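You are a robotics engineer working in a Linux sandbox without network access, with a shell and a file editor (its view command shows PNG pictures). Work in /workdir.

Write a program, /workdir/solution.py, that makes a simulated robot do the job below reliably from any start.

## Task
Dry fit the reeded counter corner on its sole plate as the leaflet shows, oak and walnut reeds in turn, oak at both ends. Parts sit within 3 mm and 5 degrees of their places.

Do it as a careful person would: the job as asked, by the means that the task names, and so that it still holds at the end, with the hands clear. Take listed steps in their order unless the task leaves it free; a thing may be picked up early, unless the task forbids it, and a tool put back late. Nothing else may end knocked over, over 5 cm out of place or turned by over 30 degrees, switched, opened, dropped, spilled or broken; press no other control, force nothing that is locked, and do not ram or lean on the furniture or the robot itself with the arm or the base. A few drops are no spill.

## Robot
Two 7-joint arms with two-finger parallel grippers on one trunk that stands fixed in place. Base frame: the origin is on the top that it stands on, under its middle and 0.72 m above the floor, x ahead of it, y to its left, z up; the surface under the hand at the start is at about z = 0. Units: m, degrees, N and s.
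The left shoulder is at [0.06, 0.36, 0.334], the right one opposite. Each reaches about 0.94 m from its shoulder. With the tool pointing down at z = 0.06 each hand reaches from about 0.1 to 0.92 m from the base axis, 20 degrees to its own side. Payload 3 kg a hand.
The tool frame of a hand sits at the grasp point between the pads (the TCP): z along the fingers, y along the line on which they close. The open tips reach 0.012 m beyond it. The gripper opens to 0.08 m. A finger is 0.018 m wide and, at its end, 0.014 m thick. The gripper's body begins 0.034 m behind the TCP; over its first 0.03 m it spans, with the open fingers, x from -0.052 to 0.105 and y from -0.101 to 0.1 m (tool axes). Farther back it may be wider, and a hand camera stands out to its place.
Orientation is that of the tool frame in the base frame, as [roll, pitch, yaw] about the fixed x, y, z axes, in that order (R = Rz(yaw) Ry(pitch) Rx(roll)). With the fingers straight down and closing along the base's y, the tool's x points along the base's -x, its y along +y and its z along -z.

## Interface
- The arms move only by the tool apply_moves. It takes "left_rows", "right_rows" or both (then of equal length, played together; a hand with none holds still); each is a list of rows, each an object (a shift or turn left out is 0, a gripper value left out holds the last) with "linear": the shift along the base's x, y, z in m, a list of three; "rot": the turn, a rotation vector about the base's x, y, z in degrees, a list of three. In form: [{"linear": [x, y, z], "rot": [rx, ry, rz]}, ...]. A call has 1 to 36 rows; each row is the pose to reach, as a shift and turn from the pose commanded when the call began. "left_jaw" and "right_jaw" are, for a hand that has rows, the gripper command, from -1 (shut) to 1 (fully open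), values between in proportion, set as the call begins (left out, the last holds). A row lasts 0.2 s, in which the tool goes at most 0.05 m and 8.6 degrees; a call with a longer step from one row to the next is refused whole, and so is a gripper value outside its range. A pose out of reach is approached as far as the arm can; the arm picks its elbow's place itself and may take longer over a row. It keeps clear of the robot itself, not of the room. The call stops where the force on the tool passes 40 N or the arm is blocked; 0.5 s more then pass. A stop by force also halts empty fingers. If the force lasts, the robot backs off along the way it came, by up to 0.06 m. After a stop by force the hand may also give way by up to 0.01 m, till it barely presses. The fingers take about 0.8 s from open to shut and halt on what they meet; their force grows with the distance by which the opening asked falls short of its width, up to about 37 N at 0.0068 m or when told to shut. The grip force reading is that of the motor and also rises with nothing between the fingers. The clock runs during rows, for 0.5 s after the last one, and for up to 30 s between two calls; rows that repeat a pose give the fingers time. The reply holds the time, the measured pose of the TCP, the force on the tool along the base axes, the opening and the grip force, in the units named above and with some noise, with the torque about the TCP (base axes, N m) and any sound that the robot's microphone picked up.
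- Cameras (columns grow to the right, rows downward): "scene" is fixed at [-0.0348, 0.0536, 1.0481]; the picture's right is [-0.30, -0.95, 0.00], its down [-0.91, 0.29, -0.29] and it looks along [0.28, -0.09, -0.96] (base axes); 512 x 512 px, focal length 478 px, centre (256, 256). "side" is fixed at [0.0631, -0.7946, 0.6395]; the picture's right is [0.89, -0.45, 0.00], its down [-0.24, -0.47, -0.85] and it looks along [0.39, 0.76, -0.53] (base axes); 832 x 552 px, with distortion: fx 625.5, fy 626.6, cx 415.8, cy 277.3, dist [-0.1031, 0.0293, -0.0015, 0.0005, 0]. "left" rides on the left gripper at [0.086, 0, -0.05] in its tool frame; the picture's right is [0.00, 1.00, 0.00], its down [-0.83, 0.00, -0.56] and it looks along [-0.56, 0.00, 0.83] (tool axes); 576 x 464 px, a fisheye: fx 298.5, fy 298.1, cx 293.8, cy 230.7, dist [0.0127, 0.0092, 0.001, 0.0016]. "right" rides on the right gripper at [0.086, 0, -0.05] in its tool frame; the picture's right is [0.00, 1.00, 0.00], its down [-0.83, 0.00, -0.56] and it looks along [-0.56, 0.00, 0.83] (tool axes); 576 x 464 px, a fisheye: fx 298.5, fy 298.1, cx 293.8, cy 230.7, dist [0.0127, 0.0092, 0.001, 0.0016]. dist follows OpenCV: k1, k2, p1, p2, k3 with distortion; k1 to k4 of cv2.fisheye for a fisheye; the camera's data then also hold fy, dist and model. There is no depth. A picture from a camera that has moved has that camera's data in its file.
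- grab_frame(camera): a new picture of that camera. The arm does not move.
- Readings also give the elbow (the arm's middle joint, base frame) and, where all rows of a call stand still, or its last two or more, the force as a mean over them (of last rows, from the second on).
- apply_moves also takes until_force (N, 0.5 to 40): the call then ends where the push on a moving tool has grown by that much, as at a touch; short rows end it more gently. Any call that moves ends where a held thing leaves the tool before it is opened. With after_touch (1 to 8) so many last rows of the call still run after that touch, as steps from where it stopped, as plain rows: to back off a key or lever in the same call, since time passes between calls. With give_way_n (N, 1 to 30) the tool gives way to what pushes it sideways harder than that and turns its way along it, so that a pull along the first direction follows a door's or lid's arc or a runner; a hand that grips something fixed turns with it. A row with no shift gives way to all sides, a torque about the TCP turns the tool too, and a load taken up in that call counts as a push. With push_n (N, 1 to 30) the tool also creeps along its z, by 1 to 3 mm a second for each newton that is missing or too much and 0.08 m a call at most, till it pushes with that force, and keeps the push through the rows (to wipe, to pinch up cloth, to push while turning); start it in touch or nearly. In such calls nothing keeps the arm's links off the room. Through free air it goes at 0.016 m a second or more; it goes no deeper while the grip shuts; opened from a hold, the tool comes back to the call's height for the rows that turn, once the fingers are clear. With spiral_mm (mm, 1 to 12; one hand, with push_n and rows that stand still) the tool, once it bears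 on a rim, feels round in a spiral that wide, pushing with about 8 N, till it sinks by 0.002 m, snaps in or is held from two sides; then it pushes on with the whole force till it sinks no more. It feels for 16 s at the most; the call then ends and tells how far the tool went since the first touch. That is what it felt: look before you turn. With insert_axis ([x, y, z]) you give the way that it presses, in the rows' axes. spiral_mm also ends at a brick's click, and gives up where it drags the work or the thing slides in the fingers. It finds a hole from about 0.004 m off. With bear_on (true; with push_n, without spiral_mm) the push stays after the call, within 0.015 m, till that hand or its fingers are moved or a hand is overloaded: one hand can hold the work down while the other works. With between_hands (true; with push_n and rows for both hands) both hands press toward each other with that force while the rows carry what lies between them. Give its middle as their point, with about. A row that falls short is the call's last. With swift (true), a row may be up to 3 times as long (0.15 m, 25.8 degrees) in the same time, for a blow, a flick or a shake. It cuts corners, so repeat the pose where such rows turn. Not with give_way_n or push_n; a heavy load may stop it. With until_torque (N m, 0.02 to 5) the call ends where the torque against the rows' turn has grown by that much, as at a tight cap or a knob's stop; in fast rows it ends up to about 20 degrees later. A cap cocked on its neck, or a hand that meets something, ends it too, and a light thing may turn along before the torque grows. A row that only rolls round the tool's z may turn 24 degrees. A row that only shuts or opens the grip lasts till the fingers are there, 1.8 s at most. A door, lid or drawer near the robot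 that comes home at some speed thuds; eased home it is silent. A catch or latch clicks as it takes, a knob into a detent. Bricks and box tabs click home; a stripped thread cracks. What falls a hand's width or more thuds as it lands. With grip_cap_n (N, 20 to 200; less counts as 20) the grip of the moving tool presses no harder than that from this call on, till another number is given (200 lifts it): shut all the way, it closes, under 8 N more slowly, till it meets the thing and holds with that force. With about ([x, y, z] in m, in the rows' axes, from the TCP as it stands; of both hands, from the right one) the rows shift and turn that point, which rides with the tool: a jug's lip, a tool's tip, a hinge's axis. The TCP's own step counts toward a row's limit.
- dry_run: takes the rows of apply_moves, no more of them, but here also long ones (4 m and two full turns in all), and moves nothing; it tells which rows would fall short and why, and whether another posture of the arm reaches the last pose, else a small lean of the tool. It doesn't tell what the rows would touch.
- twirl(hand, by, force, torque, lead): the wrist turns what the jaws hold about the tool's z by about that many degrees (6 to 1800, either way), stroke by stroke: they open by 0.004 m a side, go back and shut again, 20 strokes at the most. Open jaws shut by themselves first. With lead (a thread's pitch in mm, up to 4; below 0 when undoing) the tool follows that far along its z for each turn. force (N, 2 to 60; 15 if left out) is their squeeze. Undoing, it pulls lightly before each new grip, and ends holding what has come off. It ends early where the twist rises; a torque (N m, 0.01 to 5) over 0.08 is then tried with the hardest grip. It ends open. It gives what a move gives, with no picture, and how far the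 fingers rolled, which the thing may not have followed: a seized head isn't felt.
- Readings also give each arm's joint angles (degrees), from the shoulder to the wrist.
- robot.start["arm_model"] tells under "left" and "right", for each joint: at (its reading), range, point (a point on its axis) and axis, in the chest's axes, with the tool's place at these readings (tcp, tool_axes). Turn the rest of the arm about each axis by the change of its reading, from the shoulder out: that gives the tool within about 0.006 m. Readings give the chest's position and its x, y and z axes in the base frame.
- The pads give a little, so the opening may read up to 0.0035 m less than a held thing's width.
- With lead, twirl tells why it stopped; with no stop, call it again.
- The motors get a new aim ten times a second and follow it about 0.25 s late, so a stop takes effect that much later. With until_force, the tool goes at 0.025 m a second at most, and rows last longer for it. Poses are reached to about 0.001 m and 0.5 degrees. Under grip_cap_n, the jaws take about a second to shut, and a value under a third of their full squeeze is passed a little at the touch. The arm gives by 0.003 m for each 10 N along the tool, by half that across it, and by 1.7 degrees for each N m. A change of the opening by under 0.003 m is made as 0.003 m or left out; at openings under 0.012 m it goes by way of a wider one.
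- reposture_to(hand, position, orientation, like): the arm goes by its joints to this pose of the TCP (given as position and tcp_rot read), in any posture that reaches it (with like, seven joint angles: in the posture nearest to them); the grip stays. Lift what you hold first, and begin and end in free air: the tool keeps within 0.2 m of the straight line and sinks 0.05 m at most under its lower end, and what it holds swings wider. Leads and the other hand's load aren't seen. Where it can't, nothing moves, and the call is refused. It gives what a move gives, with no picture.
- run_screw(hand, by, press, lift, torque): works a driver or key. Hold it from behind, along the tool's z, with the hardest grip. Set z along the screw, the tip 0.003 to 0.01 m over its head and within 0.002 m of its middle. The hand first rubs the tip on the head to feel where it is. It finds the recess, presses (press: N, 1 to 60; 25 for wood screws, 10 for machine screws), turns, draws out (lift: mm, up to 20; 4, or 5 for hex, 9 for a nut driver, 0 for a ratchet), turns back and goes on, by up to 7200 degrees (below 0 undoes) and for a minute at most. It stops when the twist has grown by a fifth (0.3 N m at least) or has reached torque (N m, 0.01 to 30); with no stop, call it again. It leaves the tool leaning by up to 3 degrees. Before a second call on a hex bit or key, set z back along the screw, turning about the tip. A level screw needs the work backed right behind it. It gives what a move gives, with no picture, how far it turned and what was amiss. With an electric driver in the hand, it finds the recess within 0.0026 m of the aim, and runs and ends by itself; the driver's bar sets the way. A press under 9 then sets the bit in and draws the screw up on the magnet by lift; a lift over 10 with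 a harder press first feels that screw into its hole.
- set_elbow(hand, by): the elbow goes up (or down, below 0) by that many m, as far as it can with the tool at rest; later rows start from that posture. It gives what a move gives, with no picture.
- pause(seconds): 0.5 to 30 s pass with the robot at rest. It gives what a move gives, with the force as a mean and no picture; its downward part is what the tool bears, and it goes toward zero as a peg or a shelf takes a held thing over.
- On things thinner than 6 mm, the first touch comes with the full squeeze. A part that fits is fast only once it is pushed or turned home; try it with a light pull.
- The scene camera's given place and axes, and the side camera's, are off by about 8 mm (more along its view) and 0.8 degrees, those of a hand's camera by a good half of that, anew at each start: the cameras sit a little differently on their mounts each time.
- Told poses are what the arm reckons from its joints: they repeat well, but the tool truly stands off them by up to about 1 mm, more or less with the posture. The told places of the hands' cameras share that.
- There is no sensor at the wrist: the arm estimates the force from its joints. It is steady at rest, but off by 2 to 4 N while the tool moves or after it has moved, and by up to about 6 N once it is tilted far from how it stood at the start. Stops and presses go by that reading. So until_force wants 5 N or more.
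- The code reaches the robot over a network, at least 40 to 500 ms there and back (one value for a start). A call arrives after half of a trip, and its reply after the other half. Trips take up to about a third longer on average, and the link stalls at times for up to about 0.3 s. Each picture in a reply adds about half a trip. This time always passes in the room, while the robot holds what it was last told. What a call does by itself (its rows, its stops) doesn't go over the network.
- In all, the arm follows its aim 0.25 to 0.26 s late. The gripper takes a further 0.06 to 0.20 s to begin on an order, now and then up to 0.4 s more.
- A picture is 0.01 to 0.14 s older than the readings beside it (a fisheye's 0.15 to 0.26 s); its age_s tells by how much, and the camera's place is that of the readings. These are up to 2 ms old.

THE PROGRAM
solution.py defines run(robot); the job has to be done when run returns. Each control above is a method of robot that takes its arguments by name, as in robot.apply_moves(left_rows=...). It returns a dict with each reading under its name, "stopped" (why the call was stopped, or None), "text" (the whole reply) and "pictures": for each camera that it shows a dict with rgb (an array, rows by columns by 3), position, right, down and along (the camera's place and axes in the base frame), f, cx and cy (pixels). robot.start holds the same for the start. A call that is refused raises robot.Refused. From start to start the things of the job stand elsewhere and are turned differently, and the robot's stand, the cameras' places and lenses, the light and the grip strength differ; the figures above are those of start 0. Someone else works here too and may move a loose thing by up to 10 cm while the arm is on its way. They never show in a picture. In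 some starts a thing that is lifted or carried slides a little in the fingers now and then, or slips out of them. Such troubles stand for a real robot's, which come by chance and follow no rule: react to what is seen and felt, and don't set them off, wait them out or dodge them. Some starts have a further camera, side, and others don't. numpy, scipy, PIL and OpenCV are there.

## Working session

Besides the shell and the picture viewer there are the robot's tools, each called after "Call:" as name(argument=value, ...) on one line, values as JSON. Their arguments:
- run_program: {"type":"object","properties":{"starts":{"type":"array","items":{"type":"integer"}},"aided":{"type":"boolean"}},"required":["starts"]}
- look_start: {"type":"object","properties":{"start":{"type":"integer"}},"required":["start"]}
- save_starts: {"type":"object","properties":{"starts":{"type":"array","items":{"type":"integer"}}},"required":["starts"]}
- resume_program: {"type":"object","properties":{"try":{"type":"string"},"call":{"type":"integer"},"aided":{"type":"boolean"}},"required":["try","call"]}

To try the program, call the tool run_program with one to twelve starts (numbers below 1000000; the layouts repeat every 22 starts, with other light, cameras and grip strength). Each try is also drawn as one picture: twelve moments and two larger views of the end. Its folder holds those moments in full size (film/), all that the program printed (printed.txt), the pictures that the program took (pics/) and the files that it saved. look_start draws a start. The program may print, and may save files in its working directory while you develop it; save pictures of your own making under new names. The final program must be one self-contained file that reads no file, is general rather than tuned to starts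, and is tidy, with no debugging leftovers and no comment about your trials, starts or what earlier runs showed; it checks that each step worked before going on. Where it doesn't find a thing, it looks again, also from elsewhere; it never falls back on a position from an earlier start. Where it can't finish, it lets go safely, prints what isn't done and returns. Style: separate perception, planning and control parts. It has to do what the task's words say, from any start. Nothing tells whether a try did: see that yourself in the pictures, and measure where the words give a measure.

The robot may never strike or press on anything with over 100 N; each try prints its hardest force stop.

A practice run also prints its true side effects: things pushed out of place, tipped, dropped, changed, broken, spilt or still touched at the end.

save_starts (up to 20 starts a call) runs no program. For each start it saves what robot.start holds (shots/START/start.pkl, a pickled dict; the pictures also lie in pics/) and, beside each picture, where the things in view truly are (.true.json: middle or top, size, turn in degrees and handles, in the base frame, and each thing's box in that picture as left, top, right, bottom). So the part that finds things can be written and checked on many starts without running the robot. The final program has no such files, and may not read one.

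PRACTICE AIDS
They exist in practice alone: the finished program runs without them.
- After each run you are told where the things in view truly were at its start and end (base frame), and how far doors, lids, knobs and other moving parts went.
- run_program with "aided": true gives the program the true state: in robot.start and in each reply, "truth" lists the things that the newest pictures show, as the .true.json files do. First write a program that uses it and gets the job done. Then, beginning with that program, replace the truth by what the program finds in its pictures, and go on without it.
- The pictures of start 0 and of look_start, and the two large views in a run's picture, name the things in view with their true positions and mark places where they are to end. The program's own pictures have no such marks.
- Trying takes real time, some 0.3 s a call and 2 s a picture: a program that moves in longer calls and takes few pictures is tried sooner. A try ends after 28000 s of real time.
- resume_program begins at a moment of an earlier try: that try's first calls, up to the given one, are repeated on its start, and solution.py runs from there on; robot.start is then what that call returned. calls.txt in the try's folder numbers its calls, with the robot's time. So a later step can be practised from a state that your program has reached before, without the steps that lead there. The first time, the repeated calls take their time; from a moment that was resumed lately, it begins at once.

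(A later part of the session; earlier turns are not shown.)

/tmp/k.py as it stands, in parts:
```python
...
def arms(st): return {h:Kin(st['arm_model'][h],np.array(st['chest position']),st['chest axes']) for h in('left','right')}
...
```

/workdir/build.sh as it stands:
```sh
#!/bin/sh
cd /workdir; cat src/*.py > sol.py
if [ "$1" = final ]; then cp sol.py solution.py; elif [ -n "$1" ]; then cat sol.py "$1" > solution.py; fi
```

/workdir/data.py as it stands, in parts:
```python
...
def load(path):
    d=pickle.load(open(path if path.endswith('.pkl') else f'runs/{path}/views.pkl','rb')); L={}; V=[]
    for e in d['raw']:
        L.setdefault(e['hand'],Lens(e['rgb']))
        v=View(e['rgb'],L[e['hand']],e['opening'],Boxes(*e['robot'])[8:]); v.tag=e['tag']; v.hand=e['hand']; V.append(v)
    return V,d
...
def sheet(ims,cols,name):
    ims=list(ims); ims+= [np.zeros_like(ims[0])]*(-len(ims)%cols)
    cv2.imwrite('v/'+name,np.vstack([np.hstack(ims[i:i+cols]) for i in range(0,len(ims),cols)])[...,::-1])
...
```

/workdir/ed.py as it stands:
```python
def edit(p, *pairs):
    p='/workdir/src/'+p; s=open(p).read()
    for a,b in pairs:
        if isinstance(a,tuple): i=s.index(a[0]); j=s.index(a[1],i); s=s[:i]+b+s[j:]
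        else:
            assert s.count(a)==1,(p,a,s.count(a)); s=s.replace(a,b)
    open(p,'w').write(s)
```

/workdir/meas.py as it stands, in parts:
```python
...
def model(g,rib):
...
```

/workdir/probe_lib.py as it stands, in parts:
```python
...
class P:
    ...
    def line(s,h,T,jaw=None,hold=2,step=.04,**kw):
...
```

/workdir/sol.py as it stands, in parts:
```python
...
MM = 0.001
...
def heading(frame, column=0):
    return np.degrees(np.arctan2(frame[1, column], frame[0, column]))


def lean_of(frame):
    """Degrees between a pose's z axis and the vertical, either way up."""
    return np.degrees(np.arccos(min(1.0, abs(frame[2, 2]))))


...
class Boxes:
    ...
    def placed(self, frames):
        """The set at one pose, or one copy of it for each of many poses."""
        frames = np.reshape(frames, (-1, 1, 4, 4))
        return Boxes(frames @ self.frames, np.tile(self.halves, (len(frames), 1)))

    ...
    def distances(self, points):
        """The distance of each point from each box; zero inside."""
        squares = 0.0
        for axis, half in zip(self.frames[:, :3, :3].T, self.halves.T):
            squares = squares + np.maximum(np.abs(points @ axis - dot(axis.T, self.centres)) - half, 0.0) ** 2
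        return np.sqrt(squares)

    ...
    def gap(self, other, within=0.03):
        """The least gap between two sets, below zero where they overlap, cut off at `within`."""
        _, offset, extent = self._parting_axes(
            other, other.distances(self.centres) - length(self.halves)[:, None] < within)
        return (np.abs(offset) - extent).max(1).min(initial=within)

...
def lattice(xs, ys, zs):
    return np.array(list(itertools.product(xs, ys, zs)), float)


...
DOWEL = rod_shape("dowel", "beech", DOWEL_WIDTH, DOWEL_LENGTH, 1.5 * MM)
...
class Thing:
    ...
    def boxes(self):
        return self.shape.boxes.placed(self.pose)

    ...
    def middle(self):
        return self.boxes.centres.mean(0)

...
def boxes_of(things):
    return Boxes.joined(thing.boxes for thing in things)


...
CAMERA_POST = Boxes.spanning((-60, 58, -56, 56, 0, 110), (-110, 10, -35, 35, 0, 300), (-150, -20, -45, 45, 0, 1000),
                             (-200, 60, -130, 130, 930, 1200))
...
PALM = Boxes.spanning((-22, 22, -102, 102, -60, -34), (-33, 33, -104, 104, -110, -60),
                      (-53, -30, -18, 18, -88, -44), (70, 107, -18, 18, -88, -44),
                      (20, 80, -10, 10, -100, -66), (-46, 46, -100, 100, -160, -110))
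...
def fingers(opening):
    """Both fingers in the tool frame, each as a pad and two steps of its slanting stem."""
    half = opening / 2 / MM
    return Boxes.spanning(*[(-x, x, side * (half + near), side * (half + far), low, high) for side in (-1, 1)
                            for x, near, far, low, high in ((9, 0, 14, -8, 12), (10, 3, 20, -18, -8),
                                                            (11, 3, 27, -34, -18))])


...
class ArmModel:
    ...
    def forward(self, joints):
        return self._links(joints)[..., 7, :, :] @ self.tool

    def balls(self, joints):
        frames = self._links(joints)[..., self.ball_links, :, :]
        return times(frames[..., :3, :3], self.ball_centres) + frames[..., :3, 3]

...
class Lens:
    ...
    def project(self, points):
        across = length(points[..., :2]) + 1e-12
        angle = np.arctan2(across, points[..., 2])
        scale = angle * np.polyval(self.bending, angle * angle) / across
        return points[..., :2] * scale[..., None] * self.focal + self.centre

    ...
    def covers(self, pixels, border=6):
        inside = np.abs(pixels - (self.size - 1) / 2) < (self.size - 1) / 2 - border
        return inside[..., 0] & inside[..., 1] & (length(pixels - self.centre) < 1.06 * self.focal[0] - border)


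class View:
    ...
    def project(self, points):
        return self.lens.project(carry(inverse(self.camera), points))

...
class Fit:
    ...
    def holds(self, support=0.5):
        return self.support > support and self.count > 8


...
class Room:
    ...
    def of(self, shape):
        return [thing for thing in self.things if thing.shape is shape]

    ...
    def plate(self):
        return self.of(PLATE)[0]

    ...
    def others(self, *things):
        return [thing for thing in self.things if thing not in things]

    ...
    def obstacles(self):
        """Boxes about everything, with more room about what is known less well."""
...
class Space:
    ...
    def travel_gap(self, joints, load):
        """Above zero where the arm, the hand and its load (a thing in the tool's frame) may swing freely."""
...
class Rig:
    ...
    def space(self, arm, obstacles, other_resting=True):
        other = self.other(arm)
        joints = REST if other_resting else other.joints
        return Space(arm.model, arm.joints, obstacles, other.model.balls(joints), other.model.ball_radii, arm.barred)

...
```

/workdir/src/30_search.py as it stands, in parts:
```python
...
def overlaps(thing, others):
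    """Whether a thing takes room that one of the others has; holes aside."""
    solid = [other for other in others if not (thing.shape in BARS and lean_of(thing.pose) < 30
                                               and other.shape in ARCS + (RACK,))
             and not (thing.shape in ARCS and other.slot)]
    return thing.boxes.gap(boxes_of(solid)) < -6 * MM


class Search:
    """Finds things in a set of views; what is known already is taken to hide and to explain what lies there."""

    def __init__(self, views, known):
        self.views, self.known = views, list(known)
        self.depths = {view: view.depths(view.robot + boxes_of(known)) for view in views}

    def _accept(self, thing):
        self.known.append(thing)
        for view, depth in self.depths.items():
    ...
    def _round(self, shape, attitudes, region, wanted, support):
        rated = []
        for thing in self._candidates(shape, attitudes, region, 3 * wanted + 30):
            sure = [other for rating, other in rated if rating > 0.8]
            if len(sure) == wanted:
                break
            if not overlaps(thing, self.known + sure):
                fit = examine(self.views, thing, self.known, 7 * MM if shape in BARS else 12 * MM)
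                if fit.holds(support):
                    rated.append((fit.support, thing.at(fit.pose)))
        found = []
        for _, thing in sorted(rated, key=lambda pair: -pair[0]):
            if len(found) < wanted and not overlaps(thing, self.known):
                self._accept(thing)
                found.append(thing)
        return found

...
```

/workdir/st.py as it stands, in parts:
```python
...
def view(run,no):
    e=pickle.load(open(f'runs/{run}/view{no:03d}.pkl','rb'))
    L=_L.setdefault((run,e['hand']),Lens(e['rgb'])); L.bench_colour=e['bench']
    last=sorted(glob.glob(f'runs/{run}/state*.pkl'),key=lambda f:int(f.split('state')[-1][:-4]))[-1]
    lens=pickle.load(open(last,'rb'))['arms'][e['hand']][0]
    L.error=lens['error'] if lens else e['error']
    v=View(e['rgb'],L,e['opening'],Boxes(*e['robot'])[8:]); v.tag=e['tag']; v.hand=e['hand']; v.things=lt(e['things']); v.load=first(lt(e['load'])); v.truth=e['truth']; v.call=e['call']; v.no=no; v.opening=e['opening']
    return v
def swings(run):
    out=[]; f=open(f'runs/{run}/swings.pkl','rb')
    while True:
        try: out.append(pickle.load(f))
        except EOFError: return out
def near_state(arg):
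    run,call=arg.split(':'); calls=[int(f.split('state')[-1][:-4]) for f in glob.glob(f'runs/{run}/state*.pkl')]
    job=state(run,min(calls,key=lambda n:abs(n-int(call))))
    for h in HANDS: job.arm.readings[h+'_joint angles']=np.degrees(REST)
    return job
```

View /workdir/v/a.png

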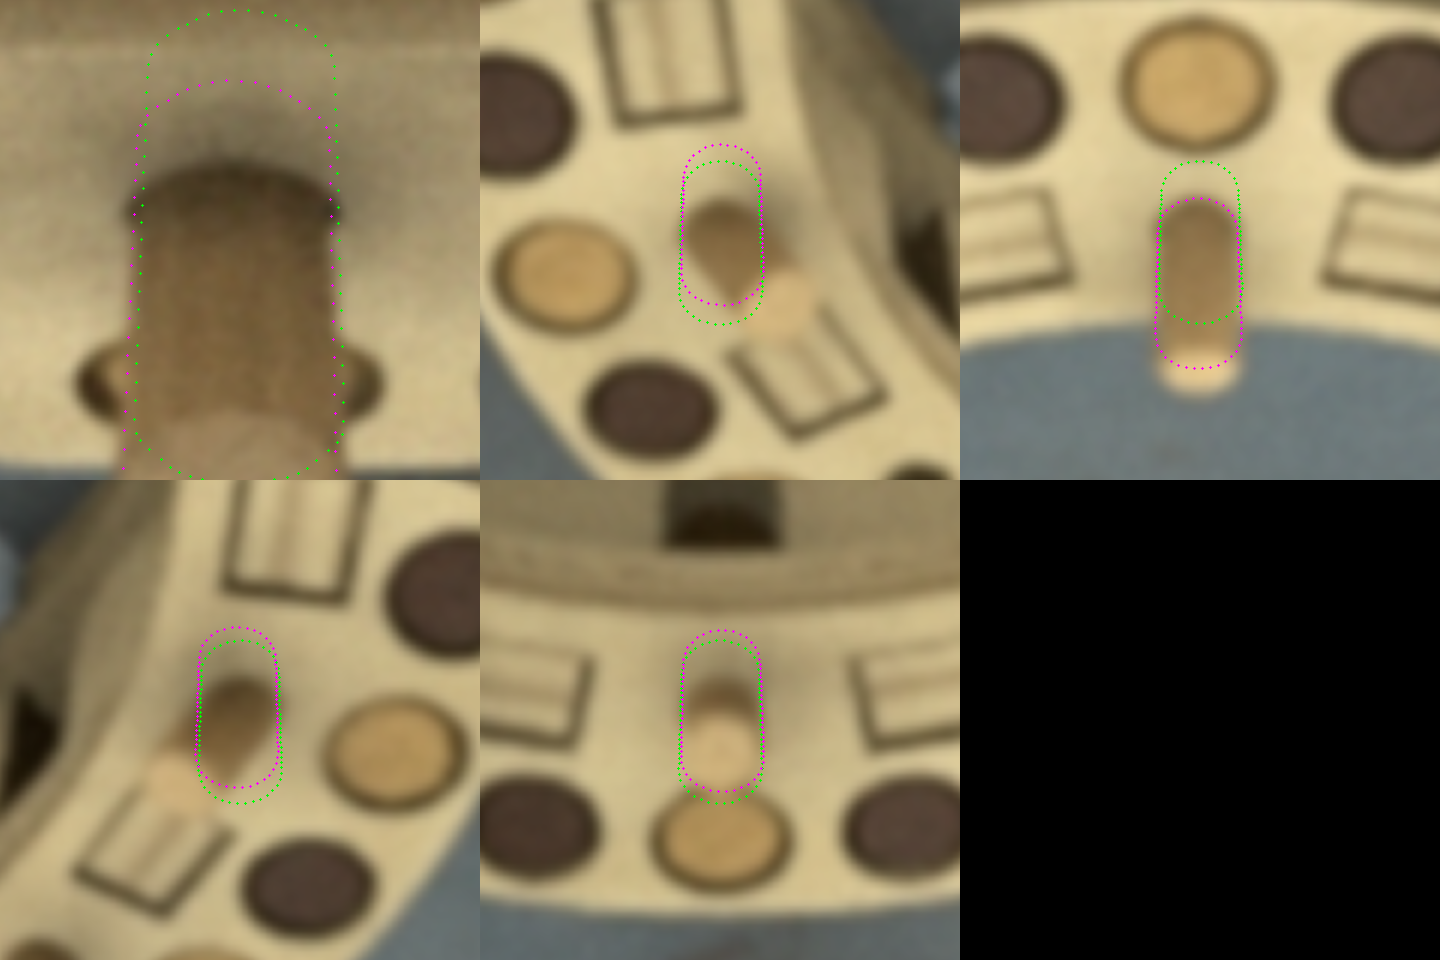

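```bash
cd /workdir && sed -n 1,139p src/30_search.py; python3 -c "
from st import *
j=near_state('024_start33:568')
for t in j.room.of(DOWEL): print(t.middle, lean_of(t.pose), bool(t.slot))"
```

```text
# =============================================================================
# Perception: finding things
# =============================================================================

class Evidence:
    """For each cell of a block of space, how well the views agree that a material not yet accounted for fills it."""

    def __init__(self, depths, known, material, low, high, step):
        self.low, self.step, self.known = low, step, known
        self.maps = [(view, depth, *self._ballot(view, depth, material)) for view, depth in depths.items()]
        self.values = np.zeros(np.ceil((high - low) / step).astype(int) + 2, np.float32)
        self.strides = np.array(self.values.strides) // self.values.itemsize
        coarse = np.zeros(self.values.shape, bool)
        coarse[::2, ::2, ::2] = True
        self._fill(coarse)
        self._fill(maximum_filter(self.values > 0.2, 3) & ~coarse)

    @staticmethod
    def _ballot(view, depth, material):
        """Each pixel's vote and its weight, which is low where another thing may be the cause of what it shows."""
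        colours = view.image[::2, ::2]
        like = view.likeness(material, colours)
        tall = np.max([view.likeness(other, colours) for other in ("oak", "walnut", "plywood")], 0)
        return like, like * np.where(np.isfinite(depth), 0.4, 1.0) + (1 - like) * (1 - 0.7 * tall)

    def _fill(self, chosen):
        cells = np.argwhere(chosen)
        cells = cells[cells[:, 2] * self.step + self.low[2] > 0]
        for some in np.array_split(cells, 1 + len(cells) // 20000):
            points = some * self.step + self.low
            values = self._poll(points)
            likely = np.flatnonzero(values > 0.1)
            near = self.known[self.known.distances(points[likely[::16]]).min(0, initial=1.0) < 0.04]
            values[likely] *= near.distances(points[likely]).min(1, initial=1.0) > 3 * MM
            self.values[tuple(some.T)] = values

    def _poll(self, points):
        votes, voters = np.zeros(len(points)), np.full(len(points), 0.4)
        for view, depth, likes, weights in self.maps:
            index = np.flatnonzero(voters - 4 * votes < 2.0)
            pixels = view.project(points[index])
            inside = view.lens.covers(pixels)
            index, (column, row) = index[inside], np.rint(pixels[inside] / 2).astype(int).T
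            away = length(points[index] - view.eye)
            weight = weights[row, column] * np.minimum(1.0, (0.45 / away) ** 2) * (depth[row, column] > away - 4 * MM)
            votes[index] += weight * likes[row, column]
            voters[index] += weight
        return votes / voters

    def seeds(self, height, border, stride):
        """The cells at a height, and not within a border, where the material may well be."""
        level, rim = round((height - self.low[2]) / self.step), int(border / self.step) + 1
        cells = rim + stride * np.argwhere(self.values[rim:-rim:stride, rim:-rim:stride, level] > 0.3)
        return np.c_[cells, np.full(len(cells), level)]

    def about(self, cells, offsets):
        """The mean evidence at the offsets from each of the cells."""
        index = (cells @ self.strides)[:, None] + np.rint(offsets / self.step).astype(int) @ self.strides
        return self.values.take(index, mode="clip").mean(1)


def plain_attitudes(shape):
    """The ways in which a thing may rest on the bench at the origin."""
    width, thickness, height = shape.size
    if shape not in BARS:
        limit = 180 if shape in ARCS else 40 if shape is LEAFLET else 90
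        return [turn("z", a) for a in range(-limit, limit, 4)]
    headings, rolls = ((0,), (0,)) if shape.round else (range(0, 180, 15), (0, 90))
    return ([shift(z=height / 2 + RACK_FLOOR * (shape in REEDS)) @ turn("z", a) for a in headings]
            + [shift(z=(width if roll else thickness) / 2) @ turn("z", a) @ turn("x", 90) @ turn("z", roll)
               for roll in rolls for a in range(0, 180, 10)])


def awkward_attitudes(shape):
    """The ways in which a thing may lie on others or lean against them."""
    _, thickness, height = shape.size
    if shape in ARCS:
        return [shift(z=z * MM) @ turn("z", a) @ shift(STUD_RADIUS) @ turn("y", pitch) @ turn("x", roll)
                @ shift(-STUD_RADIUS)
                for z, tilts in ((12, ((6, 0), (-6, 0), (0, 15), (0, -15))), (26, ((0, 0), (12, 0), (-12, 0))),
                                 (55, ((24, 0), (-24, 0))), (110, ((0, 0),)))
                for roll, pitch in tilts for a in range(0, 360, 6)]
    return [shift(z=z) @ turn("z", a) @ turn("x", 90 - slope) @ turn("z", roll)
            for z in np.arange(thickness / 2 + 7 * MM, 0.135, 7 * MM) for slope in (0, 15, 30, 45, 60, 75, 90)
            for roll in ((0,) if shape.round else (0, 90)) for a in range(0, 360 if 0 < slope < 90 else 180, 12)
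            if z > 0.45 * height * np.sin(np.radians(slope))]


def guesses(depths, known, shape, attitudes, region):
    """Poses, the likeliest first, at which a shape covers its material and is not surrounded by it."""
    heights = np.array([carry(attitude, np.r_[shape.skin, shape.halo])[:, 2] for attitude in attitudes])
    border = length(shape.halo - shape.skin[0]).max()
    low, high = np.array(region[0::2]), np.array(region[1::2])
    evidence = Evidence(depths, known, shape.material, np.r_[low - border, heights.min()],
                        np.r_[high + border, heights.max()], 3 * MM if shape in BARS + ARCS else 8 * MM)
    outward = unit(shape.halo - shape.skin[length(shape.halo[:, None] - shape.skin).argmin(1)])
    seeds, frames, scores = {}, [], []
    for attitude in attitudes:
        skin, halo = carry(attitude, shape.skin), carry(attitude, shape.halo[outward @ attitude[2, :3] > -0.5])
        level = round(skin[0, 2], 3)
        if level not in seeds:
            seeds[level] = evidence.seeds(level, border, 1 if shape in BARS else 2)
        cover = evidence.about(seeds[level], skin - skin[0])
        cells, cover = seeds[level][cover > 0.3], cover[cover > 0.3]
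        score = cover - 0.6 * evidence.about(cells, halo - skin[0])
        for k in np.argsort(-score)[:max(10, 6000 // len(attitudes))]:
            frames.append(pose((cells[k] * evidence.step + evidence.low - skin[0]) * (1, 1, 0)) @ attitude)
            scores.append(score[k])
    return [frames[k] for k in np.argsort(scores)[::-1] if scores[k] > 0.15]


def mismatch(one, other):
    """How far two things of one shape are from filling the same room."""
    points, others = carry(one.pose, one.shape.skin), carry(other.pose, other.shape.skin)
    return length(points[:, None] - others).min(1).max()


def telling_views(views, thing, blockers, count=6):
    """The views that show a thing best: near and little hidden."""
    skin = carry(thing.pose, thing.shape.skin)
    worth = np.array([view.sees(skin, blockers).mean() ** 2 / length(thing.middle - view.eye) for view in views])
    return [views[k] for k in np.argsort(-worth)[:count] if worth[k] > 0.15 * worth.max()]


def colour_match(views, material, points, blockers):
    """How much those of the points that the views show look like a material."""
    likes = [view.likeness(material, view.colours(points[view.sees(points, blockers)])) for view in views]
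    return sum(like.sum() for like in likes) / max(1, sum(len(like) for like in likes))


def set_down(thing, others):
    """A thing that all but rests flat on the bench or on a rack's floor is made to do so."""
    axes = thing.pose[:3, :3].T
    if thing.shape.round and thing.lying:
        start, end = axes[2], unit(axes[2] * (1, 1, 0))
    else:
        start = axes[np.abs(axes[:, 2]).argmax()]
        end = UP * np.sign(start[2])
    flat = thing.at(tipped(thing.pose, thing.middle, start, end))
[0.293 0.113 0.114] 2.4148365394514667e-06 True
[ 0.321 -0.059  0.061] 7.387744124503501 False
[0.441 0.051 0.014] 0.0 False
```

```bash
cd /workdir && cat > e.py <<'EOF'
from ed import edit
edit('30_search.py',
('''class Search:
    """Finds things''','''def floats(thing, others):
    """Whether a dowel, which a bit of another part can pass for, has nothing under it."""
    under = boxes_of(others).distances(thing.middle[None] + lattice([0], [0], [-10 * MM, -18 * MM])).min(initial=1.0)
    return thing.shape is DOWEL and thing.middle[2] > 20 * MM and under > 2 * MM


class Search:
    """Finds things'''),
('''            if len(found) < wanted and not overlaps(thing, self.known):''','''            if len(found) < wanted and not overlaps(thing, self.known) and not floats(thing, self.known):'''),
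('''                if fit.holds(support):
                    rated.append''','''                if fit.holds(support):
                    rated.append'''))
EOF
python3 e.py; ./build.sh; python3 -c "
from st import *
j=near_state('024_start33:568')
for t in j.room.of(DOWEL): print(t.middle, floats(t,j.room.others(t)), [(o.shape.name,round(t.boxes.gap(o.boxes,.02)*1e3,1)) for o in j.room.others(t) if t.boxes.gap(o.boxes,.02)<.01])"
for a in "26 79" "33 555" "41 121" "41 284"; do set -- $a; echo "== $1 $2"; grep '^\[' runs/024_start$1/log.txt | awk -v c=$2 '{n=substr($1,2)+0} n>=c-12 && n<=c+4' | cut -c1-420; sed -n "$(($2-1)),$(($2+1))p" runs/024_start$1/calls.txt | cut -c1-250; done
```

```text
[0.293 0.113 0.114] False [('stud', np.float64(6.0)), ('stud', np.float64(6.0)), ('top rib', np.float64(-12.0)), ('oak reed', np.float64(7.7))]
[ 0.321 -0.059  0.061] True [('stud', np.float64(-4.8)), ('oak reed', np.float64(7.6))]
[0.441 0.051 0.014] False []
== 26 79
[68 831s] RECOUNT 542s lacking {}
[68 841s] PLAN 10s right top rib [262.67 386.31   9.  ] -> [ 429.37 -116.15   35.  ] cost 3.0/0.4/0.0 lean 14 open 78
[74 884s]    _spot top rib v18 [ 0.78 -0.39 -0.    0.   -0.   -0.2 ] sup 1.00 n 592
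[77 891s]    _spot top rib v19 [ 0.03 -0.13  0.   -0.    0.   -0.  ] sup 1.00 n 1053
[79 895s]    move right F [0.5 0.9 0. ] w 79.9 z 25.9 stop: None clock: 180.8
[79 895s] MISHAP the right hand did not get where it was sent None
[80 909s] PLAN 11s left top rib [263.48 385.79   9.  ] -> [284.2  469.51   9.  ] cost 4.3/1.4/0.7 lean 30 open 78
78 179.1 s apply_moves
79 180.8 s apply_moves
80 183.0 s apply_moves
== 33 555
[547 2730s]   load v102 [ 6.02  0.25 -3.63 -0.15 11.81  0.01] sup 0.64 n 40
[547 2730s]   guide [ 0.4  -0.13 -0.1  -0.09  0.19 -0.04]
[552 2747s]   load v103 [ -4.44  -0.25   0.91   0.12 -14.42  -0.01] sup 0.86 n 25
[552 2747s]   guide [ 0.19 -0.29 -0.26 -0.14  0.07 -0.04]
[555 2766s] MISHAP the right hand did not get where it was sent None
[558 2772s] MISHAP the right hand did not get where it was sent None
554 1094.5 s reposture_to
555 1095.5 s apply_moves
556 1097.0 s apply_moves
== 41 121
[109 1178s]    _spot dowel v26 [-0.45  0.56 -0.    0.    0.    0.  ] sup 1.00 n 30
[112 1185s]    _spot dowel v27 [ 0.18 -0.19  0.   -0.   -0.   -0.  ] sup 1.00 n 100
[114 1191s]    move left F [-0.3  0.3 -0.9] w 32.0 z 21.9 stop: None 
[120 1228s]   load v28 [-3.2  -0.    0.55 -0.07  5.89  0.01] sup 0.73 n 29
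[121 1238s]    move left F [0.  0.1 0.5] w 10.9 z 53.7 stop: None clock: 297.2
[125 1249s]    _check dowel v29 [-1.   -0.13  0.    0.    0.    0.  ] sup 0.00 n 33
120 290.4 s grab_frame
121 297.2 s apply_moves
122 299.5 s apply_moves
== 41 284
[273 1853s] RECOUNT 42s lacking {}
[273 1865s] PLAN 12s None
[284 1917s]     reposture_to stop: stopped (left hand): the arm was blocked (hand on something outside); the commanded pose is now the measured one
[284 1917s] MISHAP the left arm was held up on its way
[284 1917s]   SWING failed [ 39.   3. -72. 143.  41.  87. -40.] [ 18. -13. -50. 147.  29.  81. -44.]
283 666.7 s grab_frame
284 671.7 s reposture_to
285 676.3 s reposture_to
```

```bash
cd /workdir && grep -A8 '^\[79 .*move' runs/024_start26/log.txt | cut -c1-300; grep -A8 '^\[121 .*move' runs/024_start41/log.txt| cut -c1-300; grep -A3 '^\[284 .*stop' runs/024_start41/log.txt| cut -c1-400; grep -h "short" runs/*/log.txt | cut -c1-200 | sort | uniq -c | sort -rn | head; sed -n 290,420p src/10_models.py
```

```text
[79 895s]    move right F [0.5 0.9 0. ] w 79.9 z 25.9 stop: None clock: 180.8
left_position: [0.2901, 0.2984, 0.757]
left_tcp_rot: [166.1, 13.2, 118.4]
left_ft_force: [-1.5, -0.9, 0.4]
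left_moment: [0.2, 0.0, 0.06]
left_grip_width: 0.0799
left_finger_force: 0.0
left_joint angles: [15.9, -43.9, -0.2, 95.1, -0.6, 109.8, -44.6
[79 895s] MISHAP the right hand did not get where it was sent None
[121 1238s]    move left F [0.  0.1 0.5] w 10.9 z 53.7 stop: None clock: 297.2
left_position: [0.3004, -0.391, 0.0537]
left_tcp_rot: [-179.9, 4.3, -60.0]
left_ft_force: [0.0, 0.1, 0.5]
left_moment: [-0.09, -0.04, -0.24]
left_grip_width: 0.0109
left_finger_force: 38.2
left_joint angles: [71.3, 78.7, 2.4, 30.4, -1.6, 75.0, -16
[125 1249s]    _check dowel v29 [-1.   -0.13  0.    0.    0.    0.  ] sup 0.00 n 33
[284 1917s]     reposture_to stop: stopped (left hand): the arm was blocked (hand on something outside); the commanded pose is now the measured one
[284 1917s] MISHAP the left arm was held up on its way
[284 1917s]   SWING failed [ 39.   3. -72. 143.  41.  87. -40.] [ 18. -13. -50. 147.  29.  81. -44.]
[312 2008s] RECOUNT 18s lacking {}

def skew_of(axis):
    x, y, z = axis
    return np.array([[0, -z, y], [z, 0, -x], [-y, x, 0.0]])


def about(axis, angles):
    skew, angles = skew_of(axis), np.asarray(angles)[..., None, None]
    return np.eye(3) + np.sin(angles) * skew + (1 - np.cos(angles)) * (skew @ skew)


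def angle_about(axis, start, end):
    return np.arctan2(dot(cross(start, end), axis), dot(start, end) - dot(start, axis) * dot(end, axis))


def two_turns(outer, inner, start, end, branch):
    """The angles about two crossing axes that take one vector to another, inner turn first."""
    cosine, normal = outer @ inner, cross(outer, inner)
    a = (cosine * dot(start, inner) - dot(end, outer)) / (cosine ** 2 - 1)
    b = (cosine * dot(end, outer) - dot(start, inner)) / (cosine ** 2 - 1)
    c = branch * np.sqrt((dot(start, start) - a * a - b * b - 2 * a * b * cosine) / (normal @ normal))
    midway = a[..., None] * outer + b[..., None] * inner + c[..., None] * normal
    return angle_about(outer, midway, end), angle_about(inner, start, midway)


class ArmModel:
    """Kinematics of one arm, and balls that stand for its links. Joint angles are in radians."""

    def __init__(self, start, hand):
        model = start["arm_model"][hand]
        chest = pose(start["chest position"], np.array(start["chest axes"]).T)
        self.side = 1.0 if hand == "left" else -1.0
        self.zero, self.limits = np.radians(model["at"]), np.radians(model["range"])
        self.axes = unit(np.array(model["axis"]) @ chest[:3, :3].T)
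        self.points = carry(chest, model["point"])
        self.tool = chest @ pose(model["tcp"], Rotation.from_matrix(np.array(model["tool_axes"]).T).as_matrix())
        self.shoulder = self.points[1]
        self.screws = np.zeros((7, 4, 4))
        self.screws[:, :3, :3] = [skew_of(axis) for axis in self.axes]
        self.screws[:, :3, 3] = cross(self.points, self.axes)
        self.ball_links, self.ball_centres, self.ball_radii = map(np.array, zip(*self._balls()))
        links = self.ball_links
        self.ball_pairs = np.nonzero((links[:, None] >= 5) & (links[:, None] - links[None] >= 4))

    def _balls(self):
        shoulder, elbow, wrist = self.points[[1, 3, 5]]
        upper = unit(self.points[2] - shoulder)
        fore = self.axes[4] * np.sign(self.axes[4] @ (wrist - elbow))
        inward = -self.side * self.axes[5]
        balls = [(0, shoulder - UP * d, 0.068) for d in (0.0, 0.06, 0.12, 0.18, 0.24, 0.30)]
        balls += [(0, shoulder - (0.07, 0, 0.30), 0.085)]
        balls += [(1, shoulder + self.axes[1] * d, 0.062) for d in (-0.06, 0.06)]
        balls += [(2, shoulder + upper * d, 0.062) for d in (0.07, 0.14, 0.21)]
        balls += [(3, elbow + self.axes[3] * d, 0.062) for d in (-0.05, 0.05)]
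        balls += [(4, wrist - fore * d, 0.06) for d in (0.32, 0.26, 0.21)]
        balls += [(5, wrist - fore * d + inward * 0.075, 0.04) for d in (0.16, 0.11, 0.055, 0.0)]
        balls += [(5, wrist + inward * 0.02, 0.055)]
        balls += [(6, carry(self.tool, (0, 0, -z)), 0.048) for z in (0.14, 0.19, 0.24)]
        balls += [(7, carry(self.tool, (0, y, -0.07)), 0.038) for y in (-0.07, -0.035, 0, 0.035, 0.07)]
        balls += [(7, carry(self.tool, (0.088, 0, -0.066)), 0.025)]
        balls += [(7, carry(self.tool, (0, y, -0.01)), 0.022) for y in (-0.045, 0.045)]
        return balls

    def _links(self, joints):
        angles = (joints - self.zero)[..., None, None]
        steps = EYE + np.sin(angles) * self.screws + (1 - np.cos(angles)) * (self.screws @ self.screws)
        frames = [np.broadcast_to(EYE, joints.shape[:-1] + (4, 4))]
        for i in range(7):
            frames.append(frames[-1] @ steps[..., i, :, :])
        return np.stack(frames, -3)

    def forward(self, joints):
        return self._links(joints)[..., 7, :, :] @ self.tool

    def balls(self, joints):
        frames = self._links(joints)[..., self.ball_links, :, :]
        return times(frames[..., :3, :3], self.ball_centres) + frames[..., :3, 3]

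    def own_gap(self, joints):
        """The least gap between the arm's far and near links."""
        centres, (i, j) = self.balls(joints), self.ball_pairs
        return (length(centres[..., i, :] - centres[..., j, :]) - self.ball_radii[i] - self.ball_radii[j]).min(-1)

    def margins(self, joints):
        return np.degrees(np.minimum(joints - self.limits[:, 0], self.limits[:, 1] - joints))

    def postures(self, tool, count=80):
        """All postures that reach a tool pose, found by sweeping the last joint."""
        shoulder, elbow, wrist, axes = *self.points[[1, 3, 5]], self.axes
        motion = tool @ inverse(self.tool)
        t7 = np.linspace(*self.limits[6], count) - self.zero[6]
        r7 = about(axes[6], t7)
        seen = times(r7, carry(inverse(motion), shoulder) - self.points[6]) + self.points[6] - wrist
        upper, fore = shoulder - elbow, wrist - elbow
        found = []
        with np.errstate(invalid="ignore"):
            bend = np.arccos((upper @ upper + fore @ fore - dot(seen, seen)) / (2 * length(upper) * length(fore)))
            now = angle_about(axes[3], upper, fore)
            t4 = np.sign(now) * bend - now
            for wrist_branch, shoulder_branch in itertools.product((1, -1), repeat=2):
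                t6, t5 = two_turns(axes[5], axes[4], times(about(axes[3], -t4), upper) - fore, seen, wrist_branch)
                outer = about(axes[3], t4) @ about(axes[4], -t5) @ about(axes[5], -t6) @ r7
                inner = motion[:3, :3] @ np.swapaxes(outer, 1, 2)
                t1, t2 = two_turns(axes[0], axes[1], axes[2], inner @ axes[2], shoulder_branch)
                left = np.swapaxes(about(axes[0], t1) @ about(axes[1], t2), 1, 2) @ inner
                t3 = angle_about(axes[2], axes[3], left @ axes[3])
                found.append(np.c_[t1, t2, t3, t4, -t5, -t6, t7] + self.zero)
            middle = self.limits.mean(1)
            found = (np.concatenate(found) - middle + np.pi) % (2 * np.pi) - np.pi + middle
            return found[self.margins(found).min(1) > 0]

    def follow(self, joints, tools):
        """The postures of least motion along a row of tool poses, or None where it loses them."""
        track = []
        for tool in tools:
            for _ in range(8):
                links = self._links(joints)
                now = links[7] @ self.tool
                error = difference(now, tool)
                if length(error) < 5e-4:
                    break
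                axes = times(links[:7, :3, :3], self.axes)
                points = times(links[:7, :3, :3], self.points) + links[:7, :3, 3]
                jacobian = np.c_[cross(axes, now[:3, 3] - points), axes].T
                joints = joints + jacobian.T @ np.linalg.solve(jacobian @ jacobian.T + 1e-5 * np.eye(6), error)
            else:
                return None
            track.append(joints)
        return np.array(track)
```

```bash
cd /workdir && cat > t38.py <<'EOF'
from plan import *
job=near_state('024_start41:273'); room=job.room; arm=job.rig.arms['left']
for e in swings('024_start41'):
    if e['call']==284:
        print(np.degrees(e['start']).round(), np.degrees(e['end']).round(),np.degrees(e['goal']).round(), np.degrees(e['other']).round())
        for q in (e['start'],e['end'],e['goal']):
            T=arm.model.forward(q); hand=(PALM+fingers(.08)).placed(T)
            print(T[:3,3],T[:3,0],T[:3,2], 'post',hand.gap(CAMERA_POST,.2), 'ob',hand.gap(room.obstacles(),.2), job.rig.space(arm,room.obstacles()).travel_gap(q[None],None))
EOF
python3 t38.py; cat runs/024_start41/printed.txt | tail; grep -n "284\|28[0-3] " runs/024_start41/calls.txt | head
```

```text
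[-32. -44.  -0. 154.  -0.  69. -68.] [ 18. -13. -50. 147.  29.  81. -44.] [ 39.   3. -72. 143.  41.  87. -40.] [ 15. -44.  -0.  95.  -0. 110. -45.]
[0.328 0.532 0.354] [-0.816  0.578 -0.   ] [ 0.001  0.001 -1.   ] post 0.2 ob 0.09028255395822049 [0.024]
[0.375 0.424 0.243] [-0.985  0.092  0.148] [-0.163 -0.789 -0.593] post 0.2 ob 0.11558805347157469 [0.05]
[0.392 0.427 0.21 ] [-0.926 -0.077  0.37 ] [-0.136 -0.846 -0.516] post 0.2 ob 0.11192515113183374 [0.011]
Setback: the dowel does not seem to sit right.
Setback: the stud is not where it was.
Not fitted: stud, top rib, oak reed, oak reed, oak reed, oak reed, oak reed, walnut reed, walnut reed, walnut reed, walnut reed, dowel, dowel, dowel, cap.
116:116 284.4 s apply_moves
280:280 661.9 s grab_frame
281:281 665.3 s reposture_to
282:282 666.5 s pause
283:283 666.7 s grab_frame
284:284 671.7 s reposture_to
```

View /workdir/runs/024_start41/film.png

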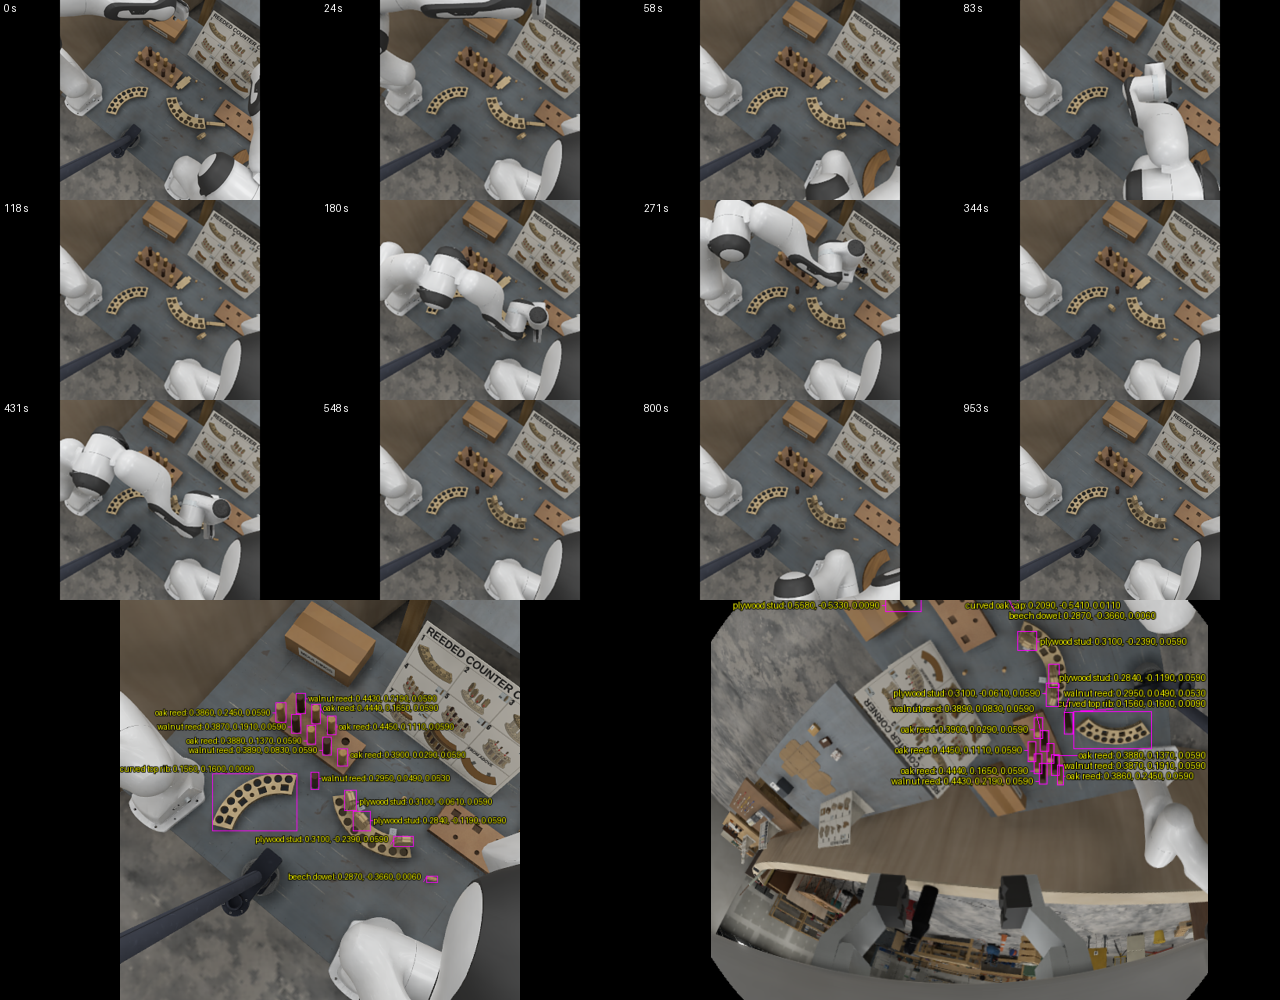

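```bash
cd /workdir && cat > t38.py <<'EOF'
from plan import *
job=near_state('024_start41:273'); room=job.room; arm=job.rig.arms['left']
print(room.plate.middle, heading(room.plate.pose))
for e in swings('024_start41'):
    if e['call']==284:
        for q in (e['start'],e['end'],e['goal']):
            b=arm.model.balls(q); k=np.argsort(-(b[:,1]+arm.model.ball_radii))[:3]
            print([(arm.model.ball_links[i],b[i].round(3).tolist(),arm.model.ball_radii[i]) for i in k])
ims=[]
for f in sorted(glob.glob('runs/024_start41/view*.pkl')):
    n=int(f[-7:-4]); e=pickle.load(open(f,'rb'))
    if 275<e['call']<292: print(n,e['call'],e['hand']); ims.append(e['rgb']['rgb'])
ims.append(cv2.imread('shots/19/pics/000_side.png')[:464,:576,::-1] if glob.glob('shots/19/pics/000_side.png') else ims[0])
sheet(ims,3,'a.png')
EOF
python3 t38.py; ls runs/024_start41/film runs/024_start41/pics | head -30
```

```text
[ 0.286 -0.149  0.012] -179.98430391139115
[(np.int64(7), [0.369, 0.589, 0.424], np.float64(0.038)), (np.int64(7), [0.256, 0.583, 0.42], np.float64(0.025)), (np.int64(7), [0.348, 0.561, 0.424], np.float64(0.038))]
[(np.int64(6), [0.415, 0.613, 0.386], np.float64(0.048)), (np.int64(6), [0.407, 0.574, 0.356], np.float64(0.048)), (np.int64(5), [0.365, 0.546, 0.433], np.float64(0.055))]
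[(np.int64(6), [0.425, 0.63, 0.334], np.float64(0.048)), (np.int64(6), [0.418, 0.588, 0.308], np.float64(0.048)), (np.int64(5), [0.396, 0.56, 0.393], np.float64(0.055))]
64 277 left
65 280 left
66 283 left
67 287 left
68 290 left
runs/024_start41/film:
00_0s.png
01_24s.png
02_58s.png
03_83s.png
04_118s.png
05_180s.png
06_271s.png
07_344s.png
08_431s.png
09_548s.png
10_800s.png
11_953s.png

runs/024_start41/pics:
000_left.json
000_left.png
000_right.json
000_right.png
000_scene.json
000_scene.png
000_side.json
000_side.png
007_left.json
007_left.png
011_left.json
011_left.png
015_left.json
015_left.png
021_left.json
```

View /workdir/v/a.png

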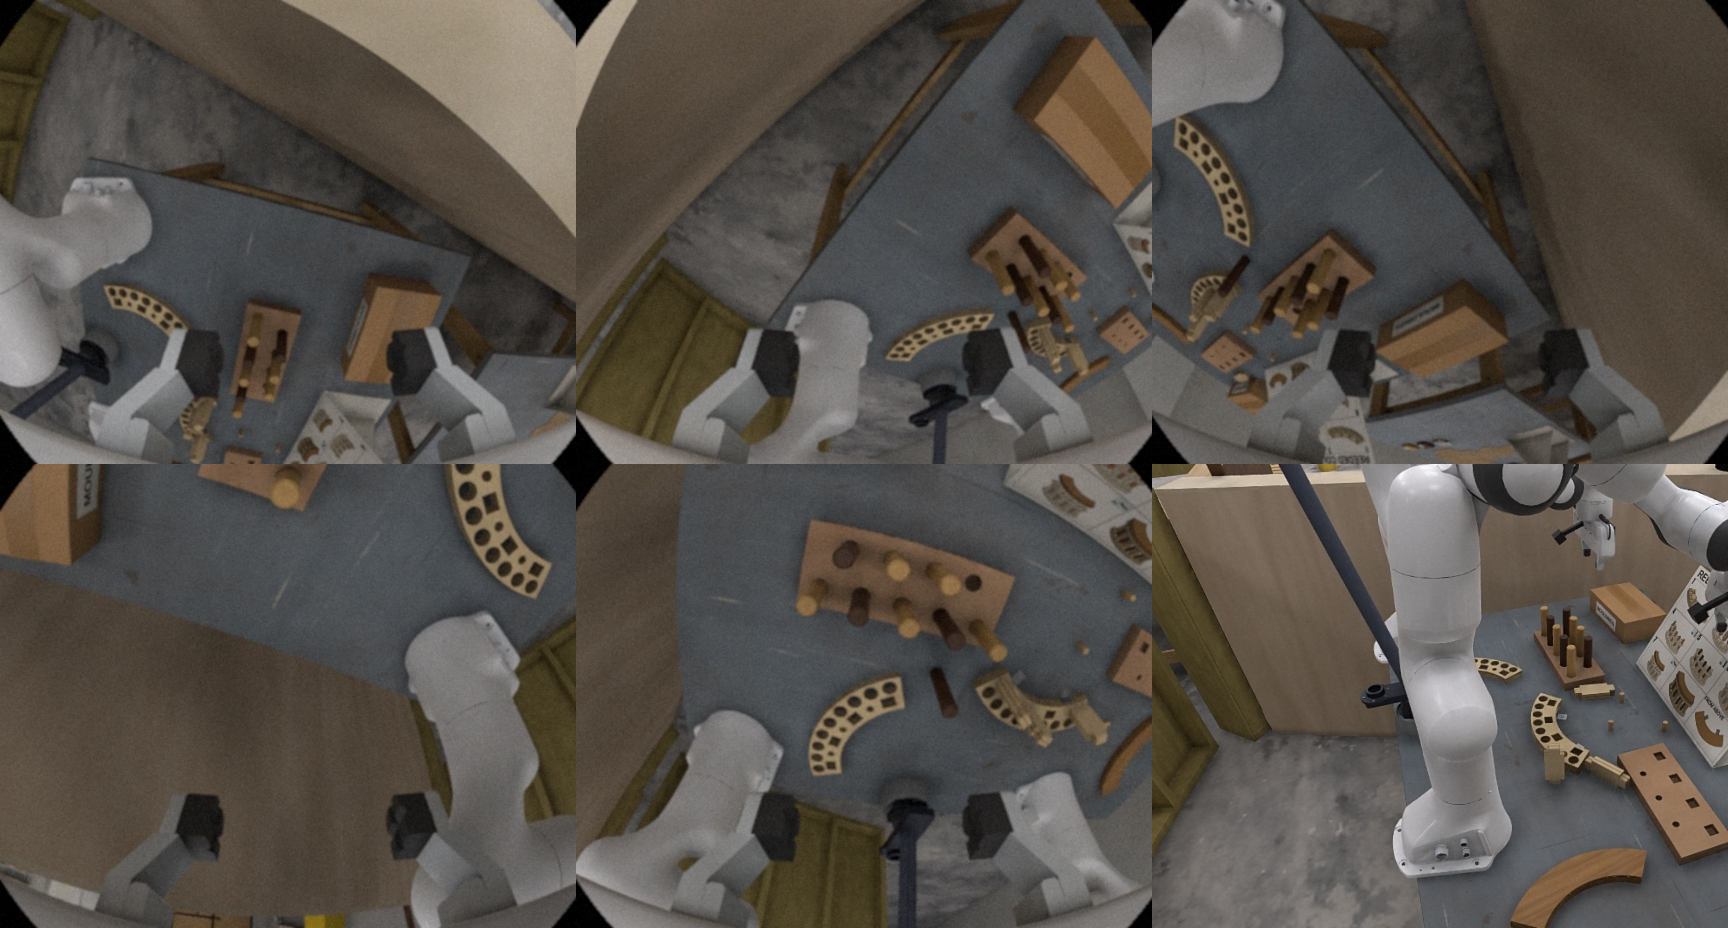

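```bash
cd /workdir && cat > t39.py <<'EOF'
from st import *
def ortho(v,z,py,px=420):
    xs=np.linspace(1.2,-.6,px); ys=np.linspace(1.6,-.2,px)+py
    P=np.stack([*np.meshgrid(xs,ys,indexing='ij'),np.full((px,px),z)],-1)
    p=v.project(P.reshape(-1,3)).astype(np.float32).reshape(px,px,2); ok=v.lens.covers(p.reshape(-1,2)).reshape(px,px)
    im=cv2.remap(v.raw,p[...,0],p[...,1],cv2.INTER_LINEAR)*ok[...,None].astype(np.uint8); im=np.clip(im*1.5,0,255).astype(np.uint8)
    f=lambda x,y:(int((1.6-y)/1.8*px),int((1.2-x)/1.8*px))
    for y in (.6,.8,1.0,1.2): cv2.line(im,f(-.6,y),f(1.2,y),(255,255,0) if y==.8 else (0,200,255),1)
    for x in (0,.5,1): cv2.line(im,f(x,-.2),f(x,1.6),(0,200,255),1)
    return im
ims=[]
for s in (24,25,26,28,31,32,33,34,36,40,41,43):
    run=f'024_start{s}'; py=near_state(run+':68').room.plate.middle[1]
    v=view(run,0); v.raw=pickle.load(open(f'runs/{run}/view000.pkl','rb'))['rgb']['rgb']
    im=ortho(v,-.72,py); cv2.putText(im,'%d %.2f'%(s,py),(5,20),0,.7,(255,255,255),2); ims.append(im)
sheet(ims,4,'a.png')
EOF
python3 t39.py
```

```text
(no output)
```

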